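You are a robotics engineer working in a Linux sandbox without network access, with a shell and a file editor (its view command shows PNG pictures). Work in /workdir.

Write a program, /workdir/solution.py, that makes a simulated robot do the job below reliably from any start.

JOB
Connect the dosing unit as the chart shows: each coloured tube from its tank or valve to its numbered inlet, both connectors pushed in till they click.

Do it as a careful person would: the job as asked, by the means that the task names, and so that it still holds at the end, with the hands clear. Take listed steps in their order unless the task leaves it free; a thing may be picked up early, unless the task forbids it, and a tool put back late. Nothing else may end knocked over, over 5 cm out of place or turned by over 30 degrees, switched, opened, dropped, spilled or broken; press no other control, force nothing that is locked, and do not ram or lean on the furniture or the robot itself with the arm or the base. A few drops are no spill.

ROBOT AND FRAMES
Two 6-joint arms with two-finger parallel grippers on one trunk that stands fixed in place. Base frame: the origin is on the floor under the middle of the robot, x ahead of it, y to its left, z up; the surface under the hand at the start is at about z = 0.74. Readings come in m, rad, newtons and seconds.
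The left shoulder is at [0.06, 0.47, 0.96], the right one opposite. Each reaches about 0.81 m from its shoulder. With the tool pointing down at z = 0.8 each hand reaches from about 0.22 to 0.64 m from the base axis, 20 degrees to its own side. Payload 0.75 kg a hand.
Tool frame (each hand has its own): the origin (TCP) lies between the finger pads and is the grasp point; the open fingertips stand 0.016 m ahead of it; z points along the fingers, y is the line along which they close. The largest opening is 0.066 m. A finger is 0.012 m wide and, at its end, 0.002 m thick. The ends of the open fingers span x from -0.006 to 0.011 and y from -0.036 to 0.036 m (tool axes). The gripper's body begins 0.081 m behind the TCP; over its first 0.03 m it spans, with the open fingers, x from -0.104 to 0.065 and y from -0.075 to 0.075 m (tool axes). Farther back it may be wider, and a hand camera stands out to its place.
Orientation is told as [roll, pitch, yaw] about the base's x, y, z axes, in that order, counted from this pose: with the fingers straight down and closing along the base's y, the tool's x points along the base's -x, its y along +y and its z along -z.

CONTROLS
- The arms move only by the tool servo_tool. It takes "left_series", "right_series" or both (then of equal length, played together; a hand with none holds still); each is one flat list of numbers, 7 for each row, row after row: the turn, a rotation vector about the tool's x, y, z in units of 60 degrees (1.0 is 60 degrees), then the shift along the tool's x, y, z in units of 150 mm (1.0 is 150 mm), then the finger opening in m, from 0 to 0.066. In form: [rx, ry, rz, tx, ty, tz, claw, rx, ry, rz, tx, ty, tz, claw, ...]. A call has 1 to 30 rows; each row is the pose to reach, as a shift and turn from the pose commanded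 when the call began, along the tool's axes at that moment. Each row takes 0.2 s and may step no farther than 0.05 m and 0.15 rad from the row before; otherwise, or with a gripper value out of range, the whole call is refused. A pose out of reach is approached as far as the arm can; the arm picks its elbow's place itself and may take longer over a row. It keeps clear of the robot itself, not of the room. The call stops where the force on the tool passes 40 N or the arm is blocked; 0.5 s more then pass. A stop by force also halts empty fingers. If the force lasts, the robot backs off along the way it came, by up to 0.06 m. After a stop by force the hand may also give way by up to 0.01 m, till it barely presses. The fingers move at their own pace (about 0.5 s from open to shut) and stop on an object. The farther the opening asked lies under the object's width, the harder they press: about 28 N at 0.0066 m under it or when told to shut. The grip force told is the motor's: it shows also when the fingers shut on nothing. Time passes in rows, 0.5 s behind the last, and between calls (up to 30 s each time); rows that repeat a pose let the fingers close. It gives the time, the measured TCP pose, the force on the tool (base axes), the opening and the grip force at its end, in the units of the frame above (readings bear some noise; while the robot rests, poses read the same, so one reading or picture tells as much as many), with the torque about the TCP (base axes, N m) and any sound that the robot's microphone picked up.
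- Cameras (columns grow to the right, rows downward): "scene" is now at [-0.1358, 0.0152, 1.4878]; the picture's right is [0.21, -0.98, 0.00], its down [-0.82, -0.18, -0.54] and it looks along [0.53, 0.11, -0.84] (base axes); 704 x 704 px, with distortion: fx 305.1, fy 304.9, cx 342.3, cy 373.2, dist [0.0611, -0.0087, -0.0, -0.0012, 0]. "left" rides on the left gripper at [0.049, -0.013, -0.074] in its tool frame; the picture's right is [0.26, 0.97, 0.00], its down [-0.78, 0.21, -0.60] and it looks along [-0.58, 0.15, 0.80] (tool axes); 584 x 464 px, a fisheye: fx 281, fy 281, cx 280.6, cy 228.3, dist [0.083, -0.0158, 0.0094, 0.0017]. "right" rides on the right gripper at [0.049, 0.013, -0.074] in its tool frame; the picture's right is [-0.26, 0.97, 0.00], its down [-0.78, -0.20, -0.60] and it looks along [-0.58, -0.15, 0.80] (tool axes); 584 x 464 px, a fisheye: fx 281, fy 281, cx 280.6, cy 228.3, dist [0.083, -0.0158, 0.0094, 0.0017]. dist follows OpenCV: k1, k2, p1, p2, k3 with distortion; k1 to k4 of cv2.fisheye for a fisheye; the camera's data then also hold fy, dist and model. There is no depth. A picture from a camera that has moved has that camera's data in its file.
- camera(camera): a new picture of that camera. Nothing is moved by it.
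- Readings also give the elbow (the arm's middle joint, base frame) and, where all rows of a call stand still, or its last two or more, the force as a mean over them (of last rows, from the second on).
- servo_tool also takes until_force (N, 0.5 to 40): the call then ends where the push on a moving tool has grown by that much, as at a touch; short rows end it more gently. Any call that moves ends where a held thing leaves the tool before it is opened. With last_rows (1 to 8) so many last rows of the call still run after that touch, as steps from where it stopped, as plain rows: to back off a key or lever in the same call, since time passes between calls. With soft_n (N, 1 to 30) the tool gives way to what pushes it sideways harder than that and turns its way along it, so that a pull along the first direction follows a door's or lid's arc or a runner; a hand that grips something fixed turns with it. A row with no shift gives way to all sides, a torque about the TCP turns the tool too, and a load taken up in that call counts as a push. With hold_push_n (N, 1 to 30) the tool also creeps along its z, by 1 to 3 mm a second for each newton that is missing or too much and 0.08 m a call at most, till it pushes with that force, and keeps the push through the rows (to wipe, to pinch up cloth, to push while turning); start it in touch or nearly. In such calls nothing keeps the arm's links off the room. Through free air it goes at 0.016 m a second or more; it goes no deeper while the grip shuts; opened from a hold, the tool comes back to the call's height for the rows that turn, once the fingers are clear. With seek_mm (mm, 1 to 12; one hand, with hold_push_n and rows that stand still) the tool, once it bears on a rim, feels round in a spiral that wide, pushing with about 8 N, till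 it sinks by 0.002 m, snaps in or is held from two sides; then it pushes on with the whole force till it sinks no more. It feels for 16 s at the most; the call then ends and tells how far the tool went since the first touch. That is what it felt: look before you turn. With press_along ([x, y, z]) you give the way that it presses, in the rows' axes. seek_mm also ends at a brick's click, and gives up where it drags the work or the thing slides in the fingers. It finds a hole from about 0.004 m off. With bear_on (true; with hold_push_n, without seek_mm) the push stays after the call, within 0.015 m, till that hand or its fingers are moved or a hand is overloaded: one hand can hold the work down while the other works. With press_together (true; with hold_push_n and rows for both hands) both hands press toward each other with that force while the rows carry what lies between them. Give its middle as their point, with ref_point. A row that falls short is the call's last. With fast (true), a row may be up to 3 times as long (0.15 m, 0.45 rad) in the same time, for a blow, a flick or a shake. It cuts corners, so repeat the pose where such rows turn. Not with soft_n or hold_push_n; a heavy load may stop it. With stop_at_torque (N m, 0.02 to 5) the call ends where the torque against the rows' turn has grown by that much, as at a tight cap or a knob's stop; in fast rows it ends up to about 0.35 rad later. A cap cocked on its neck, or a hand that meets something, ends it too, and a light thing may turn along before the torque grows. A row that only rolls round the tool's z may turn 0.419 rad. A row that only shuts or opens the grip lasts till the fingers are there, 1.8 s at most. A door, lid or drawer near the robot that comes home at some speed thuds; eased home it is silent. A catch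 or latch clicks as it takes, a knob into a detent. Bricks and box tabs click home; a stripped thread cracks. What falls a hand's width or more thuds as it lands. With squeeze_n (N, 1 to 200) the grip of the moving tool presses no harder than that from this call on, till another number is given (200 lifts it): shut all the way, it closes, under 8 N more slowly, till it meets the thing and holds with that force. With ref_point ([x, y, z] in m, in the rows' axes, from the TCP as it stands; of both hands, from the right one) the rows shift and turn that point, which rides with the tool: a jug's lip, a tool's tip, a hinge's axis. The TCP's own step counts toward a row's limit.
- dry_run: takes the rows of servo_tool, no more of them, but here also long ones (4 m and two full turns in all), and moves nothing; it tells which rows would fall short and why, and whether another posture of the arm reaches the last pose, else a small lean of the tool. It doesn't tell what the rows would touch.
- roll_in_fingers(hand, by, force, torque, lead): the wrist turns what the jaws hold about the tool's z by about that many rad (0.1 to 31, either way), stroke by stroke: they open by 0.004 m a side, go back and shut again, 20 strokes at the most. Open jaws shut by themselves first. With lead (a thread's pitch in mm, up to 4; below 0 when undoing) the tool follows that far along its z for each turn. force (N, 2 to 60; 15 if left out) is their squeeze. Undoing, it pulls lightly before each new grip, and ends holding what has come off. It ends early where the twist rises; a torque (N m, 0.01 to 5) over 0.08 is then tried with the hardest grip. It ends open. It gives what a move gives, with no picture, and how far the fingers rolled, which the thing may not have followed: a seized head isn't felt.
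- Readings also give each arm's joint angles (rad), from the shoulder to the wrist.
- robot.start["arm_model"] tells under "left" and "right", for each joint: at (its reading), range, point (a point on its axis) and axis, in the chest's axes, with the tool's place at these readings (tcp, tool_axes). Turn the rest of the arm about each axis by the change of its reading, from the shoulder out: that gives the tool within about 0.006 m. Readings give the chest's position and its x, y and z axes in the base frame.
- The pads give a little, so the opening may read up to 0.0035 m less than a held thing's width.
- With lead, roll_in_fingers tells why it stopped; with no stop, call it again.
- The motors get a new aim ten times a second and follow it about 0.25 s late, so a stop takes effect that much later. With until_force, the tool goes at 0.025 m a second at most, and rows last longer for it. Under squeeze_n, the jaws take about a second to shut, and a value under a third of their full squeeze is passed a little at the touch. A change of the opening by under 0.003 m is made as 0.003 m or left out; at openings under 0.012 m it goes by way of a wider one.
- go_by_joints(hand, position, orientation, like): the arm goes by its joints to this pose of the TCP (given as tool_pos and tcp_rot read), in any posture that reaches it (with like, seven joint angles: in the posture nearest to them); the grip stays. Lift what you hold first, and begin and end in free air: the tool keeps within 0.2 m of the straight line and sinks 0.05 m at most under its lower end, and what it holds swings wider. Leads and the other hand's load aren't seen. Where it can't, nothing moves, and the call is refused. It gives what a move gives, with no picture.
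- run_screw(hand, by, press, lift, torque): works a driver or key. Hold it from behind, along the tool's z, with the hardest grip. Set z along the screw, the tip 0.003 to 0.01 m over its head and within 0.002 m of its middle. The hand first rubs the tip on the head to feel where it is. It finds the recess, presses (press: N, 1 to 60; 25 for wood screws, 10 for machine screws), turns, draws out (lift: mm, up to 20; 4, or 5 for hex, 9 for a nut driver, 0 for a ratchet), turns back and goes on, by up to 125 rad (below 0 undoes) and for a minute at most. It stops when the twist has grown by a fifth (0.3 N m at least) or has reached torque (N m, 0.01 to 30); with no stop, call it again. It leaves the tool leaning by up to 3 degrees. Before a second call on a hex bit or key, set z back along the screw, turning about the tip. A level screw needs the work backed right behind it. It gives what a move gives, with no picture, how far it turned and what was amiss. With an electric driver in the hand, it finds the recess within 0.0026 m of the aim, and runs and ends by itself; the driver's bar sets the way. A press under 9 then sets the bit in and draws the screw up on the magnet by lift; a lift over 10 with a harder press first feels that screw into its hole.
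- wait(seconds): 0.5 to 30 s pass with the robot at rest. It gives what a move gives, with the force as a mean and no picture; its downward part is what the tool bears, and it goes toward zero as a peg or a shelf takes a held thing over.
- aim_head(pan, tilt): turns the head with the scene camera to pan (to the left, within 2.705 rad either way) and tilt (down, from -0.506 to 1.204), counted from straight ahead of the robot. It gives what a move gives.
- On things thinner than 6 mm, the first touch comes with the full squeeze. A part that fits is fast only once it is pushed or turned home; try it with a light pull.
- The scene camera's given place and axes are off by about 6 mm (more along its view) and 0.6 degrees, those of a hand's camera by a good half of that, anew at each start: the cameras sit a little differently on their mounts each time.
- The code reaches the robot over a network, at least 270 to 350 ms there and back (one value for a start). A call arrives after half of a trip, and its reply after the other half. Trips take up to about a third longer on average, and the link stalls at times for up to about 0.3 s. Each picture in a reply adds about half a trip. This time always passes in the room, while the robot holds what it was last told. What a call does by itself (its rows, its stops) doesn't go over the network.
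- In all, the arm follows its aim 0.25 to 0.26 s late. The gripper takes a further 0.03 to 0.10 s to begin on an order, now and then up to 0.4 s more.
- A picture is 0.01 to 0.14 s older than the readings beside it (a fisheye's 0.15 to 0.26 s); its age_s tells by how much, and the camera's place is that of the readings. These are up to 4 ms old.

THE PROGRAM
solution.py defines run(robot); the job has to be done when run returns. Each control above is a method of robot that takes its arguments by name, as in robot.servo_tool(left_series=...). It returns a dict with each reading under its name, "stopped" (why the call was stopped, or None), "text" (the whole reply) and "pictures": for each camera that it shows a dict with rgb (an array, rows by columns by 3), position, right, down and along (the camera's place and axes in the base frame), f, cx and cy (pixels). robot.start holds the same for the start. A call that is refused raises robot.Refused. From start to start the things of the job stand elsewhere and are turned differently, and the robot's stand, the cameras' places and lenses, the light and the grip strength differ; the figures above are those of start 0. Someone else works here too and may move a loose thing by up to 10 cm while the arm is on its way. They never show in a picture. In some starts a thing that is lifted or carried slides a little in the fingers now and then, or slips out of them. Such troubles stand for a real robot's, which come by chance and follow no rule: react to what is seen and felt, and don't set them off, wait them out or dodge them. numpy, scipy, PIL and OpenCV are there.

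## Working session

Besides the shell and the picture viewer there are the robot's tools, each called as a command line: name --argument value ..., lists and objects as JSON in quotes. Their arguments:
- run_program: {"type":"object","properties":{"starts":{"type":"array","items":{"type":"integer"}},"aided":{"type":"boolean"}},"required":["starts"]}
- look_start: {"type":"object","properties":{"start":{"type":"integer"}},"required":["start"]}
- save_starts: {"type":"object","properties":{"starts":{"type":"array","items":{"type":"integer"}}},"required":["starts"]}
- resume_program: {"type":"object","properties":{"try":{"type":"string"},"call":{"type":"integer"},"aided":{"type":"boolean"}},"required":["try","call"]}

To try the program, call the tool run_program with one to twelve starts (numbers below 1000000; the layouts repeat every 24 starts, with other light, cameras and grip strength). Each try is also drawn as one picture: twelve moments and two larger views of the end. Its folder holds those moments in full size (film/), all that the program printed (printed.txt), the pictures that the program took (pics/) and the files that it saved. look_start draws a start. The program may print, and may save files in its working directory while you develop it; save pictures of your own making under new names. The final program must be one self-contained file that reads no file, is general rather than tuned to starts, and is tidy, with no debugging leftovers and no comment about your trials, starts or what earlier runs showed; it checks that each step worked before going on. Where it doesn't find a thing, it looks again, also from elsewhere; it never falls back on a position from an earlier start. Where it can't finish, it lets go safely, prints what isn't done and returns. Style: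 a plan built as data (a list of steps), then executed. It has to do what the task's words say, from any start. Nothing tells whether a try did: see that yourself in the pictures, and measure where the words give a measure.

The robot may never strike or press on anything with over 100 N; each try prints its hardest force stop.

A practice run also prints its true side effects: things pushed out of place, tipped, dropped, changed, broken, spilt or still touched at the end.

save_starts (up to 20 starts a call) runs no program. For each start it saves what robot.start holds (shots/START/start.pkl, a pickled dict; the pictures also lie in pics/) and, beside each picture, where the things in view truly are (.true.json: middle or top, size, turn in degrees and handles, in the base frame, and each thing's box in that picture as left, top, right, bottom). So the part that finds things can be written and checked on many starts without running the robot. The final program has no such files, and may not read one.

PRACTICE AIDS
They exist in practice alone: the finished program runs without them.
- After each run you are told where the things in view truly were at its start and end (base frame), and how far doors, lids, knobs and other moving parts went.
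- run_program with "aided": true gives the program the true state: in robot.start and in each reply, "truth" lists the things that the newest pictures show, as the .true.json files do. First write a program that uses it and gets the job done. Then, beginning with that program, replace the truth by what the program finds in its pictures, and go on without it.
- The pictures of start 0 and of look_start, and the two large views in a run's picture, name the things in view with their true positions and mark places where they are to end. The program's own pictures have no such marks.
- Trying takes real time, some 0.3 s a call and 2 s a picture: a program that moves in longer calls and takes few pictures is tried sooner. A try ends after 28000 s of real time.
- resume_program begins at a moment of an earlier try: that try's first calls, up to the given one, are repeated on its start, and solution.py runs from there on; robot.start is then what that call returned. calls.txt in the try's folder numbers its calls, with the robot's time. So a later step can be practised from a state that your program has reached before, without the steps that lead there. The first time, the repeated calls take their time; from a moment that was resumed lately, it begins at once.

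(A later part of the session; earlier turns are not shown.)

run_program --starts '[56,57,58,59,60,61,62,63,64,65,66,71]' --aided true

```text
start 56: the program ran to its end; ended at 1002 s after 642 calls; force stops 1, the hardest at 40 N; side effects: none; picture: runs/025_start56/film.png
truly, at the start (base frame, m): green tube middle [0.295, -0.16, 0.743]; green connector middle [0.425, -0.131, 0.748], turned -93.0 degrees; green connector middle [0.421, -0.203, 0.748], turned -93.0 degrees; pink tube middle [0.324, 0.179, 0.743]; pink connector middle [0.45, 0.222, 0.748], turned -86.0 degrees; pink connector middle [0.455, 0.15, 0.748], turned -86.0 degrees; blue tube middle [0.307, 0.363, 0.743]; blue connector middle [0.43, 0.415, 0.748], turned -82.0 degrees; blue connector middle [0.439, 0.344, 0.748], turned -82.0 degrees; yellow tube middle [0.325, 0.035, 0.745]; yellow connector middle [0.452, 0.077, 0.748], turned -87.0 degrees; yellow connector middle [0.455, 0.006, 0.748], turned -87.0 degrees; purple tube middle [0.313, 0.073, 0.743]; purple connector middle [0.44, 0.115, 0.748], turned -87.0 degrees; purple connector middle [0.443, 0.043, 0.748], turned -89.0 degrees; cup peg middle [0.416, -0.381, 0.792], turned -90.0 degrees
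truly, at the end (base frame, m): green tube middle [0.397, -0.105, 0.765]; green connector middle [0.513, 0.013, 0.786], turned -90.0 degrees; green connector middle [0.513, -0.197, 0.786], turned -90.0 degrees; pink tube middle [0.403, 0.182, 0.76]; pink connector middle [0.513, 0.305, 0.786], turned -91.0 degrees; pink connector middle [0.513, 0.055, 0.786], turned -91.0 degrees; blue tube middle [0.4, 0.261, 0.765]; blue connector middle [0.513, 0.385, 0.786], turned -90.0 degrees; blue connector middle [0.513, 0.139, 0.786], turned -90.0 degrees; yellow tube middle [0.407, 0.019, 0.763]; yellow connector middle [0.513, 0.097, 0.786], turned -90.0 degrees; yellow connector middle [0.513, -0.11, 0.786], turned -90.0 degrees; purple tube middle [0.403, 0.079, 0.762]; purple connector middle [0.513, 0.218, 0.786], turned -89.0 degrees; purple connector middle [0.512, -0.029, 0.786], turned -90.0 degrees; cup peg middle [0.416, -0.381, 0.792], turned -90.0 degrees
Setback: the yellow connector does not show in the fingers.
Setback: the fingers do not hold the yellow connector.
Setback: the fingers do not hold the yellow connector.
Setback: the left arm stopped in row 1 (left hand): the force on the tool passed its limit at 40 N (the readings are from after the stop).
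Setback: the fingers do not hold the yellow connector.
END calls 642 t 1001.0 cpu 76.44364026

start 57: the program ran to its end; ended at 649 s after 412 calls; force stops 0; side effects: none; picture: runs/025_start57/film.png
truly, at the start (base frame, m): green tube middle [0.288, -0.256, 0.743]; green connector middle [0.42, -0.232, 0.748], turned -94.0 degrees; green connector middle [0.412, -0.304, 0.748], turned -96.0 degrees; pink tube middle [0.33, 0.125, 0.743]; pink connector middle [0.445, 0.192, 0.748], turned -76.0 degrees; pink connector middle [0.463, 0.122, 0.748], turned -76.0 degrees; blue tube middle [0.327, 0.344, 0.743]; blue connector middle [0.459, 0.322, 0.748], turned -116.0 degrees; blue connector middle [0.428, 0.257, 0.748], turned -116.0 degrees; yellow tube middle [0.348, -0.168, 0.745]; yellow connector middle [0.471, -0.126, 0.748], turned -87.0 degrees; yellow connector middle [0.481, -0.194, 0.748], turned -89.0 degrees; purple tube middle [0.302, 0.013, 0.746]; purple connector middle [0.417, 0.048, 0.75], turned 116.0 degrees; purple connector middle [0.417, -0.023, 0.748], turned 65.0 degrees; return spring middle [0.386, 0.51, 0.751], turned -90.0 degrees
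truly, at the end (base frame, m): green tube middle [0.394, -0.141, 0.763]; green connector middle [0.513, -0.037, 0.786], turned -90.0 degrees; green connector middle [0.513, -0.247, 0.786], turned -91.0 degrees; pink tube middle [0.401, 0.133, 0.762]; pink connector middle [0.513, 0.255, 0.786], turned -90.0 degrees; pink connector middle [0.513, 0.005, 0.785], turned -90.0 degrees; blue tube middle [0.4, 0.211, 0.762]; blue connector middle [0.513, 0.335, 0.786], turned -89.0 degrees; blue connector middle [0.513, 0.089, 0.786], turned -90.0 degrees; yellow tube middle [0.394, -0.06, 0.764]; yellow connector middle [0.513, 0.046, 0.786], turned -89.0 degrees; yellow connector middle [0.513, -0.16, 0.786], turned -90.0 degrees; purple tube middle [0.4, 0.044, 0.766]; purple connector middle [0.513, -0.079, 0.786], turned 90.0 degrees; purple connector middle [0.513, 0.168, 0.786], turned 90.0 degrees; cup peg middle [0.416, -0.431, 0.792], turned -90.0 degrees
Setback: the purple connector does not show in the fingers.
END calls 412 t 647.9 cpu 38.430437386

start 58: the program ran to its end; ended at 716 s after 451 calls; force stops 0; side effects: none; picture: runs/025_start58/film.png
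truly, at the start (base frame, m): green tube middle [0.292, -0.332, 0.743]; green connector middle [0.423, -0.307, 0.748], turned -95.0 degrees; green connector middle [0.417, -0.378, 0.748], turned -95.0 degrees; pink tube middle [0.308, 0.055, 0.743]; pink connector middle [0.431, 0.106, 0.748], turned -83.0 degrees; pink connector middle [0.439, 0.034, 0.748], turned -83.0 degrees; blue tube middle [0.268, 0.159, 0.743]; blue connector middle [0.379, 0.232, 0.748], turned -73.0 degrees; blue connector middle [0.401, 0.163, 0.748], turned -73.0 degrees; yellow tube middle [0.274, -0.218, 0.743]; yellow connector middle [0.395, -0.182, 0.748], turned -90.0 degrees; yellow connector middle [0.409, -0.25, 0.748], turned -91.0 degrees; purple tube middle [0.294, -0.092, 0.743]; purple connector middle [0.413, -0.019, 0.748], turned -69.0 degrees; purple connector middle [0.419, -0.087, 0.748], turned -72.0 degrees; cup peg middle [0.416, -0.531, 0.792], turned -90.0 degrees
truly, at the end (base frame, m): green tube middle [0.394, -0.242, 0.764]; green connector middle [0.513, -0.137, 0.786], turned -90.0 degrees; green connector middle [0.513, -0.347, 0.786], turned -90.0 degrees; pink tube middle [0.401, 0.027, 0.764]; pink connector middle [0.513, 0.155, 0.786], turned -90.0 degrees; pink connector middle [0.513, -0.095, 0.786], turned -90.0 degrees; blue tube middle [0.399, 0.113, 0.765]; blue connector middle [0.513, 0.235, 0.786], turned -90.0 degrees; blue connector middle [0.513, -0.01, 0.786], turned -92.0 degrees; yellow tube middle [0.395, -0.158, 0.762]; yellow connector middle [0.513, -0.053, 0.786], turned -90.0 degrees; yellow connector middle [0.513, -0.26, 0.786], turned -90.0 degrees; purple tube middle [0.4, -0.055, 0.763]; purple connector middle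 [0.513, 0.068, 0.786], turned -90.0 degrees; purple connector middle [0.513, -0.179, 0.786], turned -90.0 degrees; push cap middle [0.306, 0.43, 0.758], turned -90.0 degrees
Setback: the right arm stopped in row 7 (right hand): the held thing left the tool.
END calls 451 t 715.2 cpu 48.775340394

start 59: the program ran to its end; ended at 583 s after 400 calls; force stops 0; side effects: none; picture: runs/025_start59/film.png
truly, at the start (base frame, m): green tube middle [0.308, -0.174, 0.743]; green connector middle [0.441, -0.167, 0.748], turned -102.0 degrees; green connector middle [0.425, -0.237, 0.748], turned -102.0 degrees; pink tube middle [0.3, 0.25, 0.746]; pink connector middle [0.425, 0.244, 0.748], turned -111.0 degrees; pink connector middle [0.415, 0.17, 0.748], turned -110.0 degrees; blue tube middle [0.301, 0.359, 0.745]; blue connector middle [0.425, 0.416, 0.748], turned -79.0 degrees; blue connector middle [0.429, 0.348, 0.748], turned -80.0 degrees; yellow tube middle [0.275, -0.015, 0.743]; yellow connector middle [0.407, -0.006, 0.748], turned -102.0 degrees; yellow connector middle [0.393, -0.076, 0.748], turned -102.0 degrees; purple tube middle [0.332, 0.122, 0.743]; purple connector middle [0.464, 0.114, 0.748], turned -109.0 degrees; purple connector middle [0.441, 0.046, 0.748], turned -109.0 degrees; cup peg middle [0.416, -0.381, 0.792], turned -90.0 degrees
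truly, at the end (base frame, m): green tube middle [0.394, -0.092, 0.764]; green connector middle [0.513, 0.012, 0.786], turned -88.0 degrees; green connector middle [0.513, -0.197, 0.786], turned -90.0 degrees; pink tube middle [0.4, 0.182, 0.764]; pink connector middle [0.513, 0.305, 0.786], turned -90.0 degrees; pink connector middle [0.513, 0.055, 0.786], turned -90.0 degrees; blue tube middle [0.4, 0.262, 0.762]; blue connector middle [0.513, 0.385, 0.786], turned -90.0 degrees; blue connector middle [0.513, 0.139, 0.786], turned -90.0 degrees; yellow tube middle [0.394, -0.008, 0.763]; yellow connector middle [0.513, 0.097, 0.786], turned -90.0 degrees; yellow connector middle [0.513, -0.11, 0.786], turned -90.0 degrees; purple tube middle [0.399, 0.094, 0.764]; purple connector middle [0.513, 0.218, 0.786], turned -89.0 degrees; purple connector middle [0.513, -0.029, 0.786], turned -90.0 degrees; cup peg middle [0.416, -0.381, 0.792], turned -90.0 degrees
END calls 400 t 582.4 cpu 34.763321798

start 60: the program ran to its end; ended at 620 s after 424 calls; force stops 0; side effects: none; picture: runs/025_start60/film.png
truly, at the start (base frame, m): green tube middle [0.312, -0.307, 0.743]; green connector middle [0.43, -0.245, 0.748], turned -78.0 degrees; green connector middle [0.445, -0.315, 0.748], turned -78.0 degrees; pink tube middle [0.3, 0.145, 0.745]; pink connector middle [0.433, 0.183, 0.748], turned -90.0 degrees; pink connector middle [0.424, 0.109, 0.748], turned -89.0 degrees; blue tube middle [0.31, 0.317, 0.743]; blue connector middle [0.436, 0.36, 0.748], turned -87.0 degrees; blue connector middle [0.44, 0.288, 0.748], turned -87.0 degrees; yellow tube middle [0.323, -0.157, 0.743]; yellow connector middle [0.434, -0.084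, 0.748], turned -72.0 degrees; yellow connector middle [0.456, -0.153, 0.748], turned -72.0 degrees; purple tube middle [0.283, 0.048, 0.745]; purple connector middle [0.406, 0.07, 0.749], turned -97.0 degrees; purple connector middle [0.415, 0.001, 0.748], turned -95.0 degrees; cup peg middle [0.416, -0.431, 0.792], turned -90.0 degrees
truly, at the end (base frame, m): green tube middle [0.394, -0.14, 0.763]; green connector middle [0.513, -0.037, 0.786], turned -89.0 degrees; green connector middle [0.513, -0.247, 0.786], turned -90.0 degrees; pink tube middle [0.414, 0.146, 0.762]; pink connector middle [0.512, 0.255, 0.786], turned -89.0 degrees; pink connector middle [0.512, 0.005, 0.786], turned -90.0 degrees; blue tube middle [0.4, 0.216, 0.762]; blue connector middle [0.513, 0.335, 0.786], turned -90.0 degrees; blue connector middle [0.513, 0.089, 0.786], turned -90.0 degrees; yellow tube middle [0.425, -0.005, 0.771]; yellow connector middle [0.513, 0.047, 0.786], turned -90.0 degrees; yellow connector middle [0.513, -0.159, 0.786], turned -92.0 degrees; purple tube middle [0.405, 0.042, 0.764]; purple connector middle [0.513, 0.167, 0.786], turned -88.0 degrees; purple connector middle [0.513, -0.079, 0.786], turned -91.0 degrees; cup peg middle [0.416, -0.431, 0.792], turned -90.0 degrees
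END calls 424 t 619.2 cpu 35.2301931

start 61: the program ran to its end; ended at 692 s after 447 calls; force stops 0; side effects: none; picture: runs/025_start61/film.png
truly, at the start (base frame, m): green tube middle [0.349, -0.25, 0.743]; green connector middle [0.475, -0.209, 0.748], turned -88.0 degrees; green connector middle [0.478, -0.281, 0.748], turned -88.0 degrees; pink tube middle [0.343, 0.13, 0.747]; pink connector middle [0.458, 0.198, 0.748], turned -75.0 degrees; pink connector middle [0.475, 0.128, 0.749], turned -77.0 degrees; blue tube middle [0.332, 0.304, 0.743]; blue connector middle [0.459, 0.348, 0.748], turned -87.0 degrees; blue connector middle [0.463, 0.276, 0.748], turned -87.0 degrees; yellow tube middle [0.282, -0.103, 0.743]; yellow connector middle [0.413, -0.081, 0.748], turned -96.0 degrees; yellow connector middle [0.405, -0.153, 0.748], turned -96.0 degrees; purple tube middle [0.339, 0.102, 0.743]; purple connector middle [0.471, 0.079, 0.748], turned -116.0 degrees; purple connector middle [0.438, 0.014, 0.748], turned -115.0 degrees
truly, at the end (base frame, m): green tube middle [0.394, -0.142, 0.764]; green connector middle [0.513, -0.037, 0.786], turned -90.0 degrees; green connector middle [0.513, -0.247, 0.786], turned -90.0 degrees; pink tube middle [0.4, 0.131, 0.768]; pink connector middle [0.513, 0.005, 0.786], turned 90.0 degrees; pink connector middle [0.513, 0.255, 0.786], turned 90.0 degrees; blue tube middle [0.4, 0.212, 0.763]; blue connector middle [0.513, 0.335, 0.786], turned -90.0 degrees; blue connector middle [0.513, 0.089, 0.786], turned -90.0 degrees; yellow tube middle [0.394, -0.057, 0.762]; yellow connector middle [0.513, 0.047, 0.786], turned -90.0 degrees; yellow connector middle [0.513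, -0.16, 0.786], turned -90.0 degrees; purple tube middle [0.4, 0.042, 0.762]; purple connector middle [0.513, 0.168, 0.786], turned -90.0 degrees; purple connector middle [0.513, -0.079, 0.786], turned -90.0 degrees; cup peg middle [0.416, -0.431, 0.792], turned -90.0 degrees
Setback: the right arm stopped in row 7 (right hand): the held thing left the tool.
END calls 447 t 691.3 cpu 39.713864793

start 62: the program ran to its end; ended at 592 s after 401 calls; force stops 0; side effects: none; picture: runs/025_start62/film.png
truly, at the start (base frame, m): green tube middle [0.308, -0.272, 0.743]; green connector middle [0.431, -0.221, 0.748], turned -83.0 degrees; green connector middle [0.44, -0.293, 0.748], turned -83.0 degrees; pink tube middle [0.333, 0.085, 0.743]; pink connector middle [0.416, 0.189, 0.748], turned -55.0 degrees; pink connector middle [0.458, 0.13, 0.748], turned -55.0 degrees; blue tube middle [0.276, 0.312, 0.743]; blue connector middle [0.407, 0.34, 0.748], turned -94.0 degrees; blue connector middle [0.402, 0.268, 0.748], turned -94.0 degrees; yellow tube middle [0.348, -0.104, 0.743]; yellow connector middle [0.48, -0.085, 0.748], turned -97.0 degrees; yellow connector middle [0.471, -0.156, 0.748], turned -97.0 degrees; purple tube middle [0.28, 0.045, 0.745]; purple connector middle [0.412, 0.055, 0.748], turned -100.0 degrees; purple connector middle [0.398, -0.015, 0.748], turned -102.0 degrees; cup peg middle [0.416, -0.431, 0.792], turned -90.0 degrees
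truly, at the end (base frame, m): green tube middle [0.394, -0.141, 0.764]; green connector middle [0.513, -0.037, 0.786], turned -90.0 degrees; green connector middle [0.513, -0.247, 0.786], turned -90.0 degrees; pink tube middle [0.4, 0.13, 0.762]; pink connector middle [0.513, 0.255, 0.786], turned -90.0 degrees; pink connector middle [0.513, 0.006, 0.786], turned -91.0 degrees; blue tube middle [0.399, 0.212, 0.763]; blue connector middle [0.513, 0.335, 0.786], turned -89.0 degrees; blue connector middle [0.513, 0.089, 0.786], turned -90.0 degrees; yellow tube middle [0.394, -0.055, 0.763]; yellow connector middle [0.513, 0.047, 0.786], turned -90.0 degrees; yellow connector middle [0.513, -0.16, 0.786], turned -90.0 degrees; purple tube middle [0.399, 0.046, 0.764]; purple connector middle [0.513, 0.168, 0.786], turned -90.0 degrees; purple connector middle [0.513, -0.079, 0.786], turned -90.0 degrees; cup peg middle [0.416, -0.431, 0.792], turned -90.0 degrees
Setback: the left arm stopped in row 7 (left hand): the held thing left the tool.
END calls 401 t 590.9 cpu 40.326250479

start 63: the program ran to its end; ended at 635 s after 425 calls; force stops 0; side effects: none; picture: runs/025_start63/film.png
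truly, at the start (base frame, m): green tube middle [0.326, -0.356, 0.743]; green connector middle [0.453, -0.317, 0.748], turned -89.0 degrees; green connector middle [0.455, -0.389, 0.748], turned -89.0 degrees; pink tube middle [0.327, 0.025, 0.745]; pink connector middle [0.448, 0.074, 0.748], turned -81.0 degrees; pink connector middle [0.457, 0.021, 0.748], turned -75.0 degrees; blue tube middle [0.312, 0.121, 0.745]; blue connector middle [0.419, 0.214, 0.748], turned -61.0 degrees; blue connector middle [0.434, 0.143, 0.748], turned -62.0 degrees; yellow tube middle [0.307, -0.134, 0.745]; yellow connector middle [0.444, -0.153, 0.748], turned -112.0 degrees; yellow connector middle [0.406, -0.216, 0.748], turned -110.0 degrees; purple tube middle [0.314, -0.102, 0.745]; purple connector middle [0.413, -0.027, 0.748], turned -73.0 degrees; purple connector middle [0.452, -0.083, 0.749], turned -69.0 degrees; corner post middle [0.486, -0.531, 0.809], turned -90.0 degrees
truly, at the end (base frame, m): green tube middle [0.394, -0.243, 0.763]; green connector middle [0.513, -0.137, 0.786], turned -90.0 degrees; green connector middle [0.513, -0.347, 0.786], turned -90.0 degrees; pink tube middle [0.4, 0.031, 0.764]; pink connector middle [0.513, 0.155, 0.786], turned -90.0 degrees; pink connector middle [0.513, -0.095, 0.786], turned -90.0 degrees; blue tube middle [0.398, 0.109, 0.772]; blue connector middle [0.513, 0.235, 0.786], turned -89.0 degrees; blue connector middle [0.513, -0.011, 0.786], turned -91.0 degrees; yellow tube middle [0.394, -0.157, 0.762]; yellow connector middle [0.513, -0.053, 0.786], turned -90.0 degrees; yellow connector middle [0.513, -0.26, 0.786], turned -90.0 degrees; purple tube middle [0.399, -0.055, 0.765]; purple connector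 middle [0.513, 0.068, 0.786], turned -89.0 degrees; purple connector middle [0.513, -0.179, 0.786], turned -91.0 degrees; push cap middle [0.306, 0.43, 0.758], turned -90.0 degrees
END calls 425 t 634.5 cpu 38.050059992

start 64: the program ran to its end; ended at 596 s after 399 calls; force stops 0; side effects: none; picture: runs/025_start64/film.png
truly, at the start (base frame, m): green tube middle [0.321, -0.21, 0.743]; green connector middle [0.453, -0.196, 0.748], turned -100.0 degrees; green connector middle [0.441, -0.267, 0.748], turned -100.0 degrees; pink tube middle [0.307, 0.098, 0.745]; pink connector middle [0.407, 0.188, 0.748], turned -64.0 degrees; pink connector middle [0.435, 0.124, 0.748], turned -63.0 degrees; blue tube middle [0.294, 0.275, 0.743]; blue connector middle [0.411, 0.339, 0.748], turned -77.0 degrees; blue connector middle [0.427, 0.269, 0.748], turned -77.0 degrees; yellow tube middle [0.292, -0.043, 0.745]; yellow connector middle [0.414, -0.05, 0.748], turned -111.0 degrees; yellow connector middle [0.414, -0.115, 0.748], turned -108.0 degrees; purple tube middle [0.292, 0.047, 0.745]; purple connector middle [0.429, 0.054, 0.749], turned -102.0 degrees; purple connector middle [0.407, -0.006, 0.748], turned -99.0 degrees; cup peg middle [0.416, -0.431, 0.792], turned -90.0 degrees
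truly, at the end (base frame, m): green tube middle [0.403, -0.113, 0.769]; green connector middle [0.513, -0.037, 0.786], turned -90.0 degrees; green connector middle [0.512, -0.247, 0.786], turned -90.0 degrees; pink tube middle [0.401, 0.127, 0.762]; pink connector middle [0.512, 0.255, 0.786], turned -90.0 degrees; pink connector middle [0.513, 0.005, 0.785], turned -90.0 degrees; blue tube middle [0.4, 0.213, 0.763]; blue connector middle [0.513, 0.335, 0.786], turned -90.0 degrees; blue connector middle [0.513, 0.089, 0.786], turned -91.0 degrees; yellow tube middle [0.397, -0.074, 0.764]; yellow connector middle [0.513, 0.046, 0.786], turned -88.0 degrees; yellow connector middle [0.513, -0.16, 0.786], turned -90.0 degrees; purple tube middle [0.4, 0.044, 0.762]; purple connector middle [0.513, 0.168, 0.786], turned -89.0 degrees; purple connector middle [0.513, -0.079, 0.786], turned -90.0 degrees; cup peg middle [0.416, -0.431, 0.792], turned -90.0 degrees
END calls 399 t 595.4 cpu 35.761875604

start 65: the program ran to its end; ended at 609 s after 402 calls; force stops 0; side effects: none; picture: runs/025_start65/film.png
truly, at the start (base frame, m): green tube middle [0.312, -0.22, 0.743]; green connector middle [0.445, -0.222, 0.748], turned -107.0 degrees; green connector middle [0.424, -0.291, 0.748], turned -107.0 degrees; pink tube middle [0.304, 0.151, 0.743]; pink connector middle [0.424, 0.21, 0.748], turned -80.0 degrees; pink connector middle [0.437, 0.139, 0.748], turned -80.0 degrees; blue tube middle [0.301, 0.292, 0.743]; blue connector middle [0.427, 0.336, 0.748], turned -86.0 degrees; blue connector middle [0.431, 0.264, 0.748], turned -86.0 degrees; yellow tube middle [0.302, -0.049, 0.746]; yellow connector middle [0.433,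 -0.058, 0.749], turned -111.0 degrees; yellow connector middle [0.411, -0.128, 0.748], turned -109.0 degrees; purple tube middle [0.295, 0.019, 0.743]; purple connector middle [0.412, 0.081, 0.748], turned -78.0 degrees; purple connector middle [0.429, 0.011, 0.748], turned -79.0 degrees; cup peg middle [0.416, -0.431, 0.792], turned -90.0 degrees
truly, at the end (base frame, m): green tube middle [0.394, -0.143, 0.765]; green connector middle [0.513, -0.037, 0.786], turned -90.0 degrees; green connector middle [0.513, -0.247, 0.786], turned -90.0 degrees; pink tube middle [0.405, 0.147, 0.764]; pink connector middle [0.512, 0.255, 0.786], turned -90.0 degrees; pink connector middle [0.513, 0.005, 0.786], turned -91.0 degrees; blue tube middle [0.404, 0.193, 0.766]; blue connector middle [0.513, 0.334, 0.786], turned -89.0 degrees; blue connector middle [0.513, 0.089, 0.786], turned -90.0 degrees; yellow tube middle [0.394, -0.057, 0.763]; yellow connector middle [0.513, 0.047, 0.786], turned -90.0 degrees; yellow connector middle [0.513, -0.16, 0.786], turned -90.0 degrees; purple tube middle [0.399, 0.043, 0.765]; purple connector middle [0.513, 0.168, 0.786], turned -90.0 degrees; purple connector middle [0.513, -0.079, 0.786], turned -91.0 degrees; cup peg middle [0.416, -0.431, 0.792], turned -90.0 degrees
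END calls 402 t 607.8 cpu 34.792707289

start 66: the program ran to its end; ended at 579 s after 400 calls; force stops 0; side effects: none; picture: runs/025_start66/film.png
truly, at the start (base frame, m): green tube middle [0.344, -0.251, 0.743]; green connector middle [0.474, -0.225, 0.748], turned -95.0 degrees; green connector middle [0.468, -0.297, 0.748], turned -95.0 degrees; pink tube middle [0.266, 0.15, 0.743]; pink connector middle [0.396, 0.18, 0.748], turned -93.0 degrees; pink connector middle [0.392, 0.108, 0.748], turned -93.0 degrees; blue tube middle [0.337, 0.402, 0.743]; blue connector middle [0.466, 0.368, 0.748], turned -121.0 degrees; blue connector middle [0.429, 0.306, 0.748], turned -121.0 degrees; yellow tube middle [0.295, -0.121, 0.743]; yellow connector middle [0.418, -0.07, 0.748], turned -83.0 degrees; yellow connector middle [0.427, -0.142, 0.748], turned -83.0 degrees; purple tube middle [0.32, 0.034, 0.743]; purple connector middle [0.451, 0.056, 0.748], turned -96.0 degrees; purple connector middle [0.443, -0.015, 0.748], turned -96.0 degrees; cup peg middle [0.416, -0.431, 0.792], turned -90.0 degrees
truly, at the end (base frame, m): green tube middle [0.394, -0.143, 0.764]; green connector middle [0.513, -0.037, 0.786], turned -89.0 degrees; green connector middle [0.513, -0.247, 0.786], turned -90.0 degrees; pink tube middle [0.4, 0.131, 0.764]; pink connector middle [0.513, 0.255, 0.786], turned -90.0 degrees; pink connector middle [0.513, 0.005, 0.786], turned -90.0 degrees; blue tube middle [0.399, 0.21, 0.766]; blue connector middle [0.513, 0.335, 0.786], turned -89.0 degrees; blue connector middle [0.513, 0.089, 0.786], turned -90.0 degrees; yellow tube middle [0.394, -0.059, 0.762]; yellow connector middle [0.513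, 0.047, 0.786], turned -90.0 degrees; yellow connector middle [0.513, -0.16, 0.786], turned -90.0 degrees; purple tube middle [0.399, 0.044, 0.763]; purple connector middle [0.513, 0.168, 0.786], turned -89.0 degrees; purple connector middle [0.513, -0.078, 0.786], turned -91.0 degrees; cup peg middle [0.416, -0.431, 0.792], turned -90.0 degrees
END calls 400 t 578.5 cpu 32.655259417

start 71: the program ran to its end; ended at 643 s after 443 calls; force stops 0; side effects: none; picture: runs/025_start71/film.png
truly, at the start (base frame, m): green tube middle [0.333, -0.306, 0.743]; green connector middle [0.439, -0.225, 0.748], turned -68.0 degrees; green connector middle [0.465, -0.292, 0.748], turned -68.0 degrees; pink tube middle [0.288, 0.106, 0.744]; pink connector middle [0.39, 0.192, 0.748], turned -65.0 degrees; pink connector middle [0.421, 0.126, 0.749], turned -66.0 degrees; blue tube middle [0.336, 0.228, 0.743]; blue connector middle [0.425, 0.321, 0.748], turned -54.0 degrees; blue connector middle [0.468, 0.263, 0.748], turned -54.0 degrees; yellow tube middle [0.309, -0.125, 0.743]; yellow connector middle [0.422, -0.054, 0.748], turned -73.0 degrees; yellow connector middle [0.442, -0.123, 0.748], turned -73.0 degrees; purple tube middle [0.286, 0.075, 0.745]; purple connector middle [0.438, 0.063, 0.748], turned -102.0 degrees; purple connector middle [0.366, -0.019, 0.748], turned -116.0 degrees; cup peg middle [0.416, -0.431, 0.792], turned -90.0 degrees
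truly, at the end (base frame, m): green tube middle [0.394, -0.142, 0.764]; green connector middle [0.513, -0.037, 0.786], turned -89.0 degrees; green connector middle [0.513, -0.247, 0.786], turned -90.0 degrees; pink tube middle [0.401, 0.129, 0.762]; pink connector middle [0.513, 0.255, 0.786], turned -90.0 degrees; pink connector middle [0.513, 0.005, 0.786], turned -91.0 degrees; blue tube middle [0.4, 0.217, 0.763]; blue connector middle [0.513, 0.335, 0.786], turned -90.0 degrees; blue connector middle [0.513, 0.089, 0.786], turned -91.0 degrees; yellow tube middle [0.394, -0.055, 0.764]; yellow connector middle [0.513, 0.047, 0.786], turned -89.0 degrees; yellow connector middle [0.513, -0.16, 0.786], turned -91.0 degrees; purple tube middle [0.399, 0.044, 0.765]; purple connector middle [0.513, 0.168, 0.786], turned -90.0 degrees; purple connector middle [0.513, -0.079, 0.786], turned -90.0 degrees; cup peg middle [0.416, -0.431, 0.792], turned -90.0 degrees
Setback: the left arm stopped in row 5 (left hand): the held thing left the tool.
Setback: the green connector has shifted too far in the fingers.
END calls 443 t 642.6 cpu 39.653886111
```

```bash
cd /workdir && ls && wc -l src/*.py && cat build.py
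```

```text
an.py
an2.py
ba0.pkl
ba0.py
bench.pkl
bench.py
body.py
build.py
cmdlog.py
core0.py
exp1.py
exp2.py
exp3.py
exp4.py
exphead.py
final_024.py
kin0.py
lib.py
mkbench.py
mont.py
pics
replan.py
rl.py
runs
scenes.py
shots
sm.py
solution.py
src
src_021
src_023
src_024
start0
t1.py
t10.py
t11.py
t12.py
t13.py
t14.py
t15.py
t16.py
t17.py
t18.py
t19.py
t2.pkl
t2.py
t20.py
t21.py
t22.py
t23.py
t24.py
t25.py
t26.py
t27.py
t28.py
t29.py
t3.py
t30.py
t31.py
t32.py
t33.py
t4.pkl
t4.py
t5.pkl
t5.py
t6.py
t7.py
t8.py
t9.py
tri.py
v
vis0.py
   65 src/dev.py
   24 src/exp_wiggle.py
   56 src/motion.py
  199 src/p1_parts.py
  413 src/p2_vision.py
  297 src/p3_arm.py
  635 src/p4_job.py
 1689 total
import sys
mode=sys.argv[1]
s=''.join(open(f'/workdir/src/{f}.py').read() for f in('p1_parts','p2_vision','p3_arm','p4_job'))
if mode=='final': s=''.join(l for l in s.splitlines(True) if not l.rstrip().endswith('#DBG'))
else: s+=open('/workdir/src/dev.py').read()
open('/workdir/solution.py','w').write(s);compile(s,'solution.py','exec');print(len(s.splitlines()),'lines')
```

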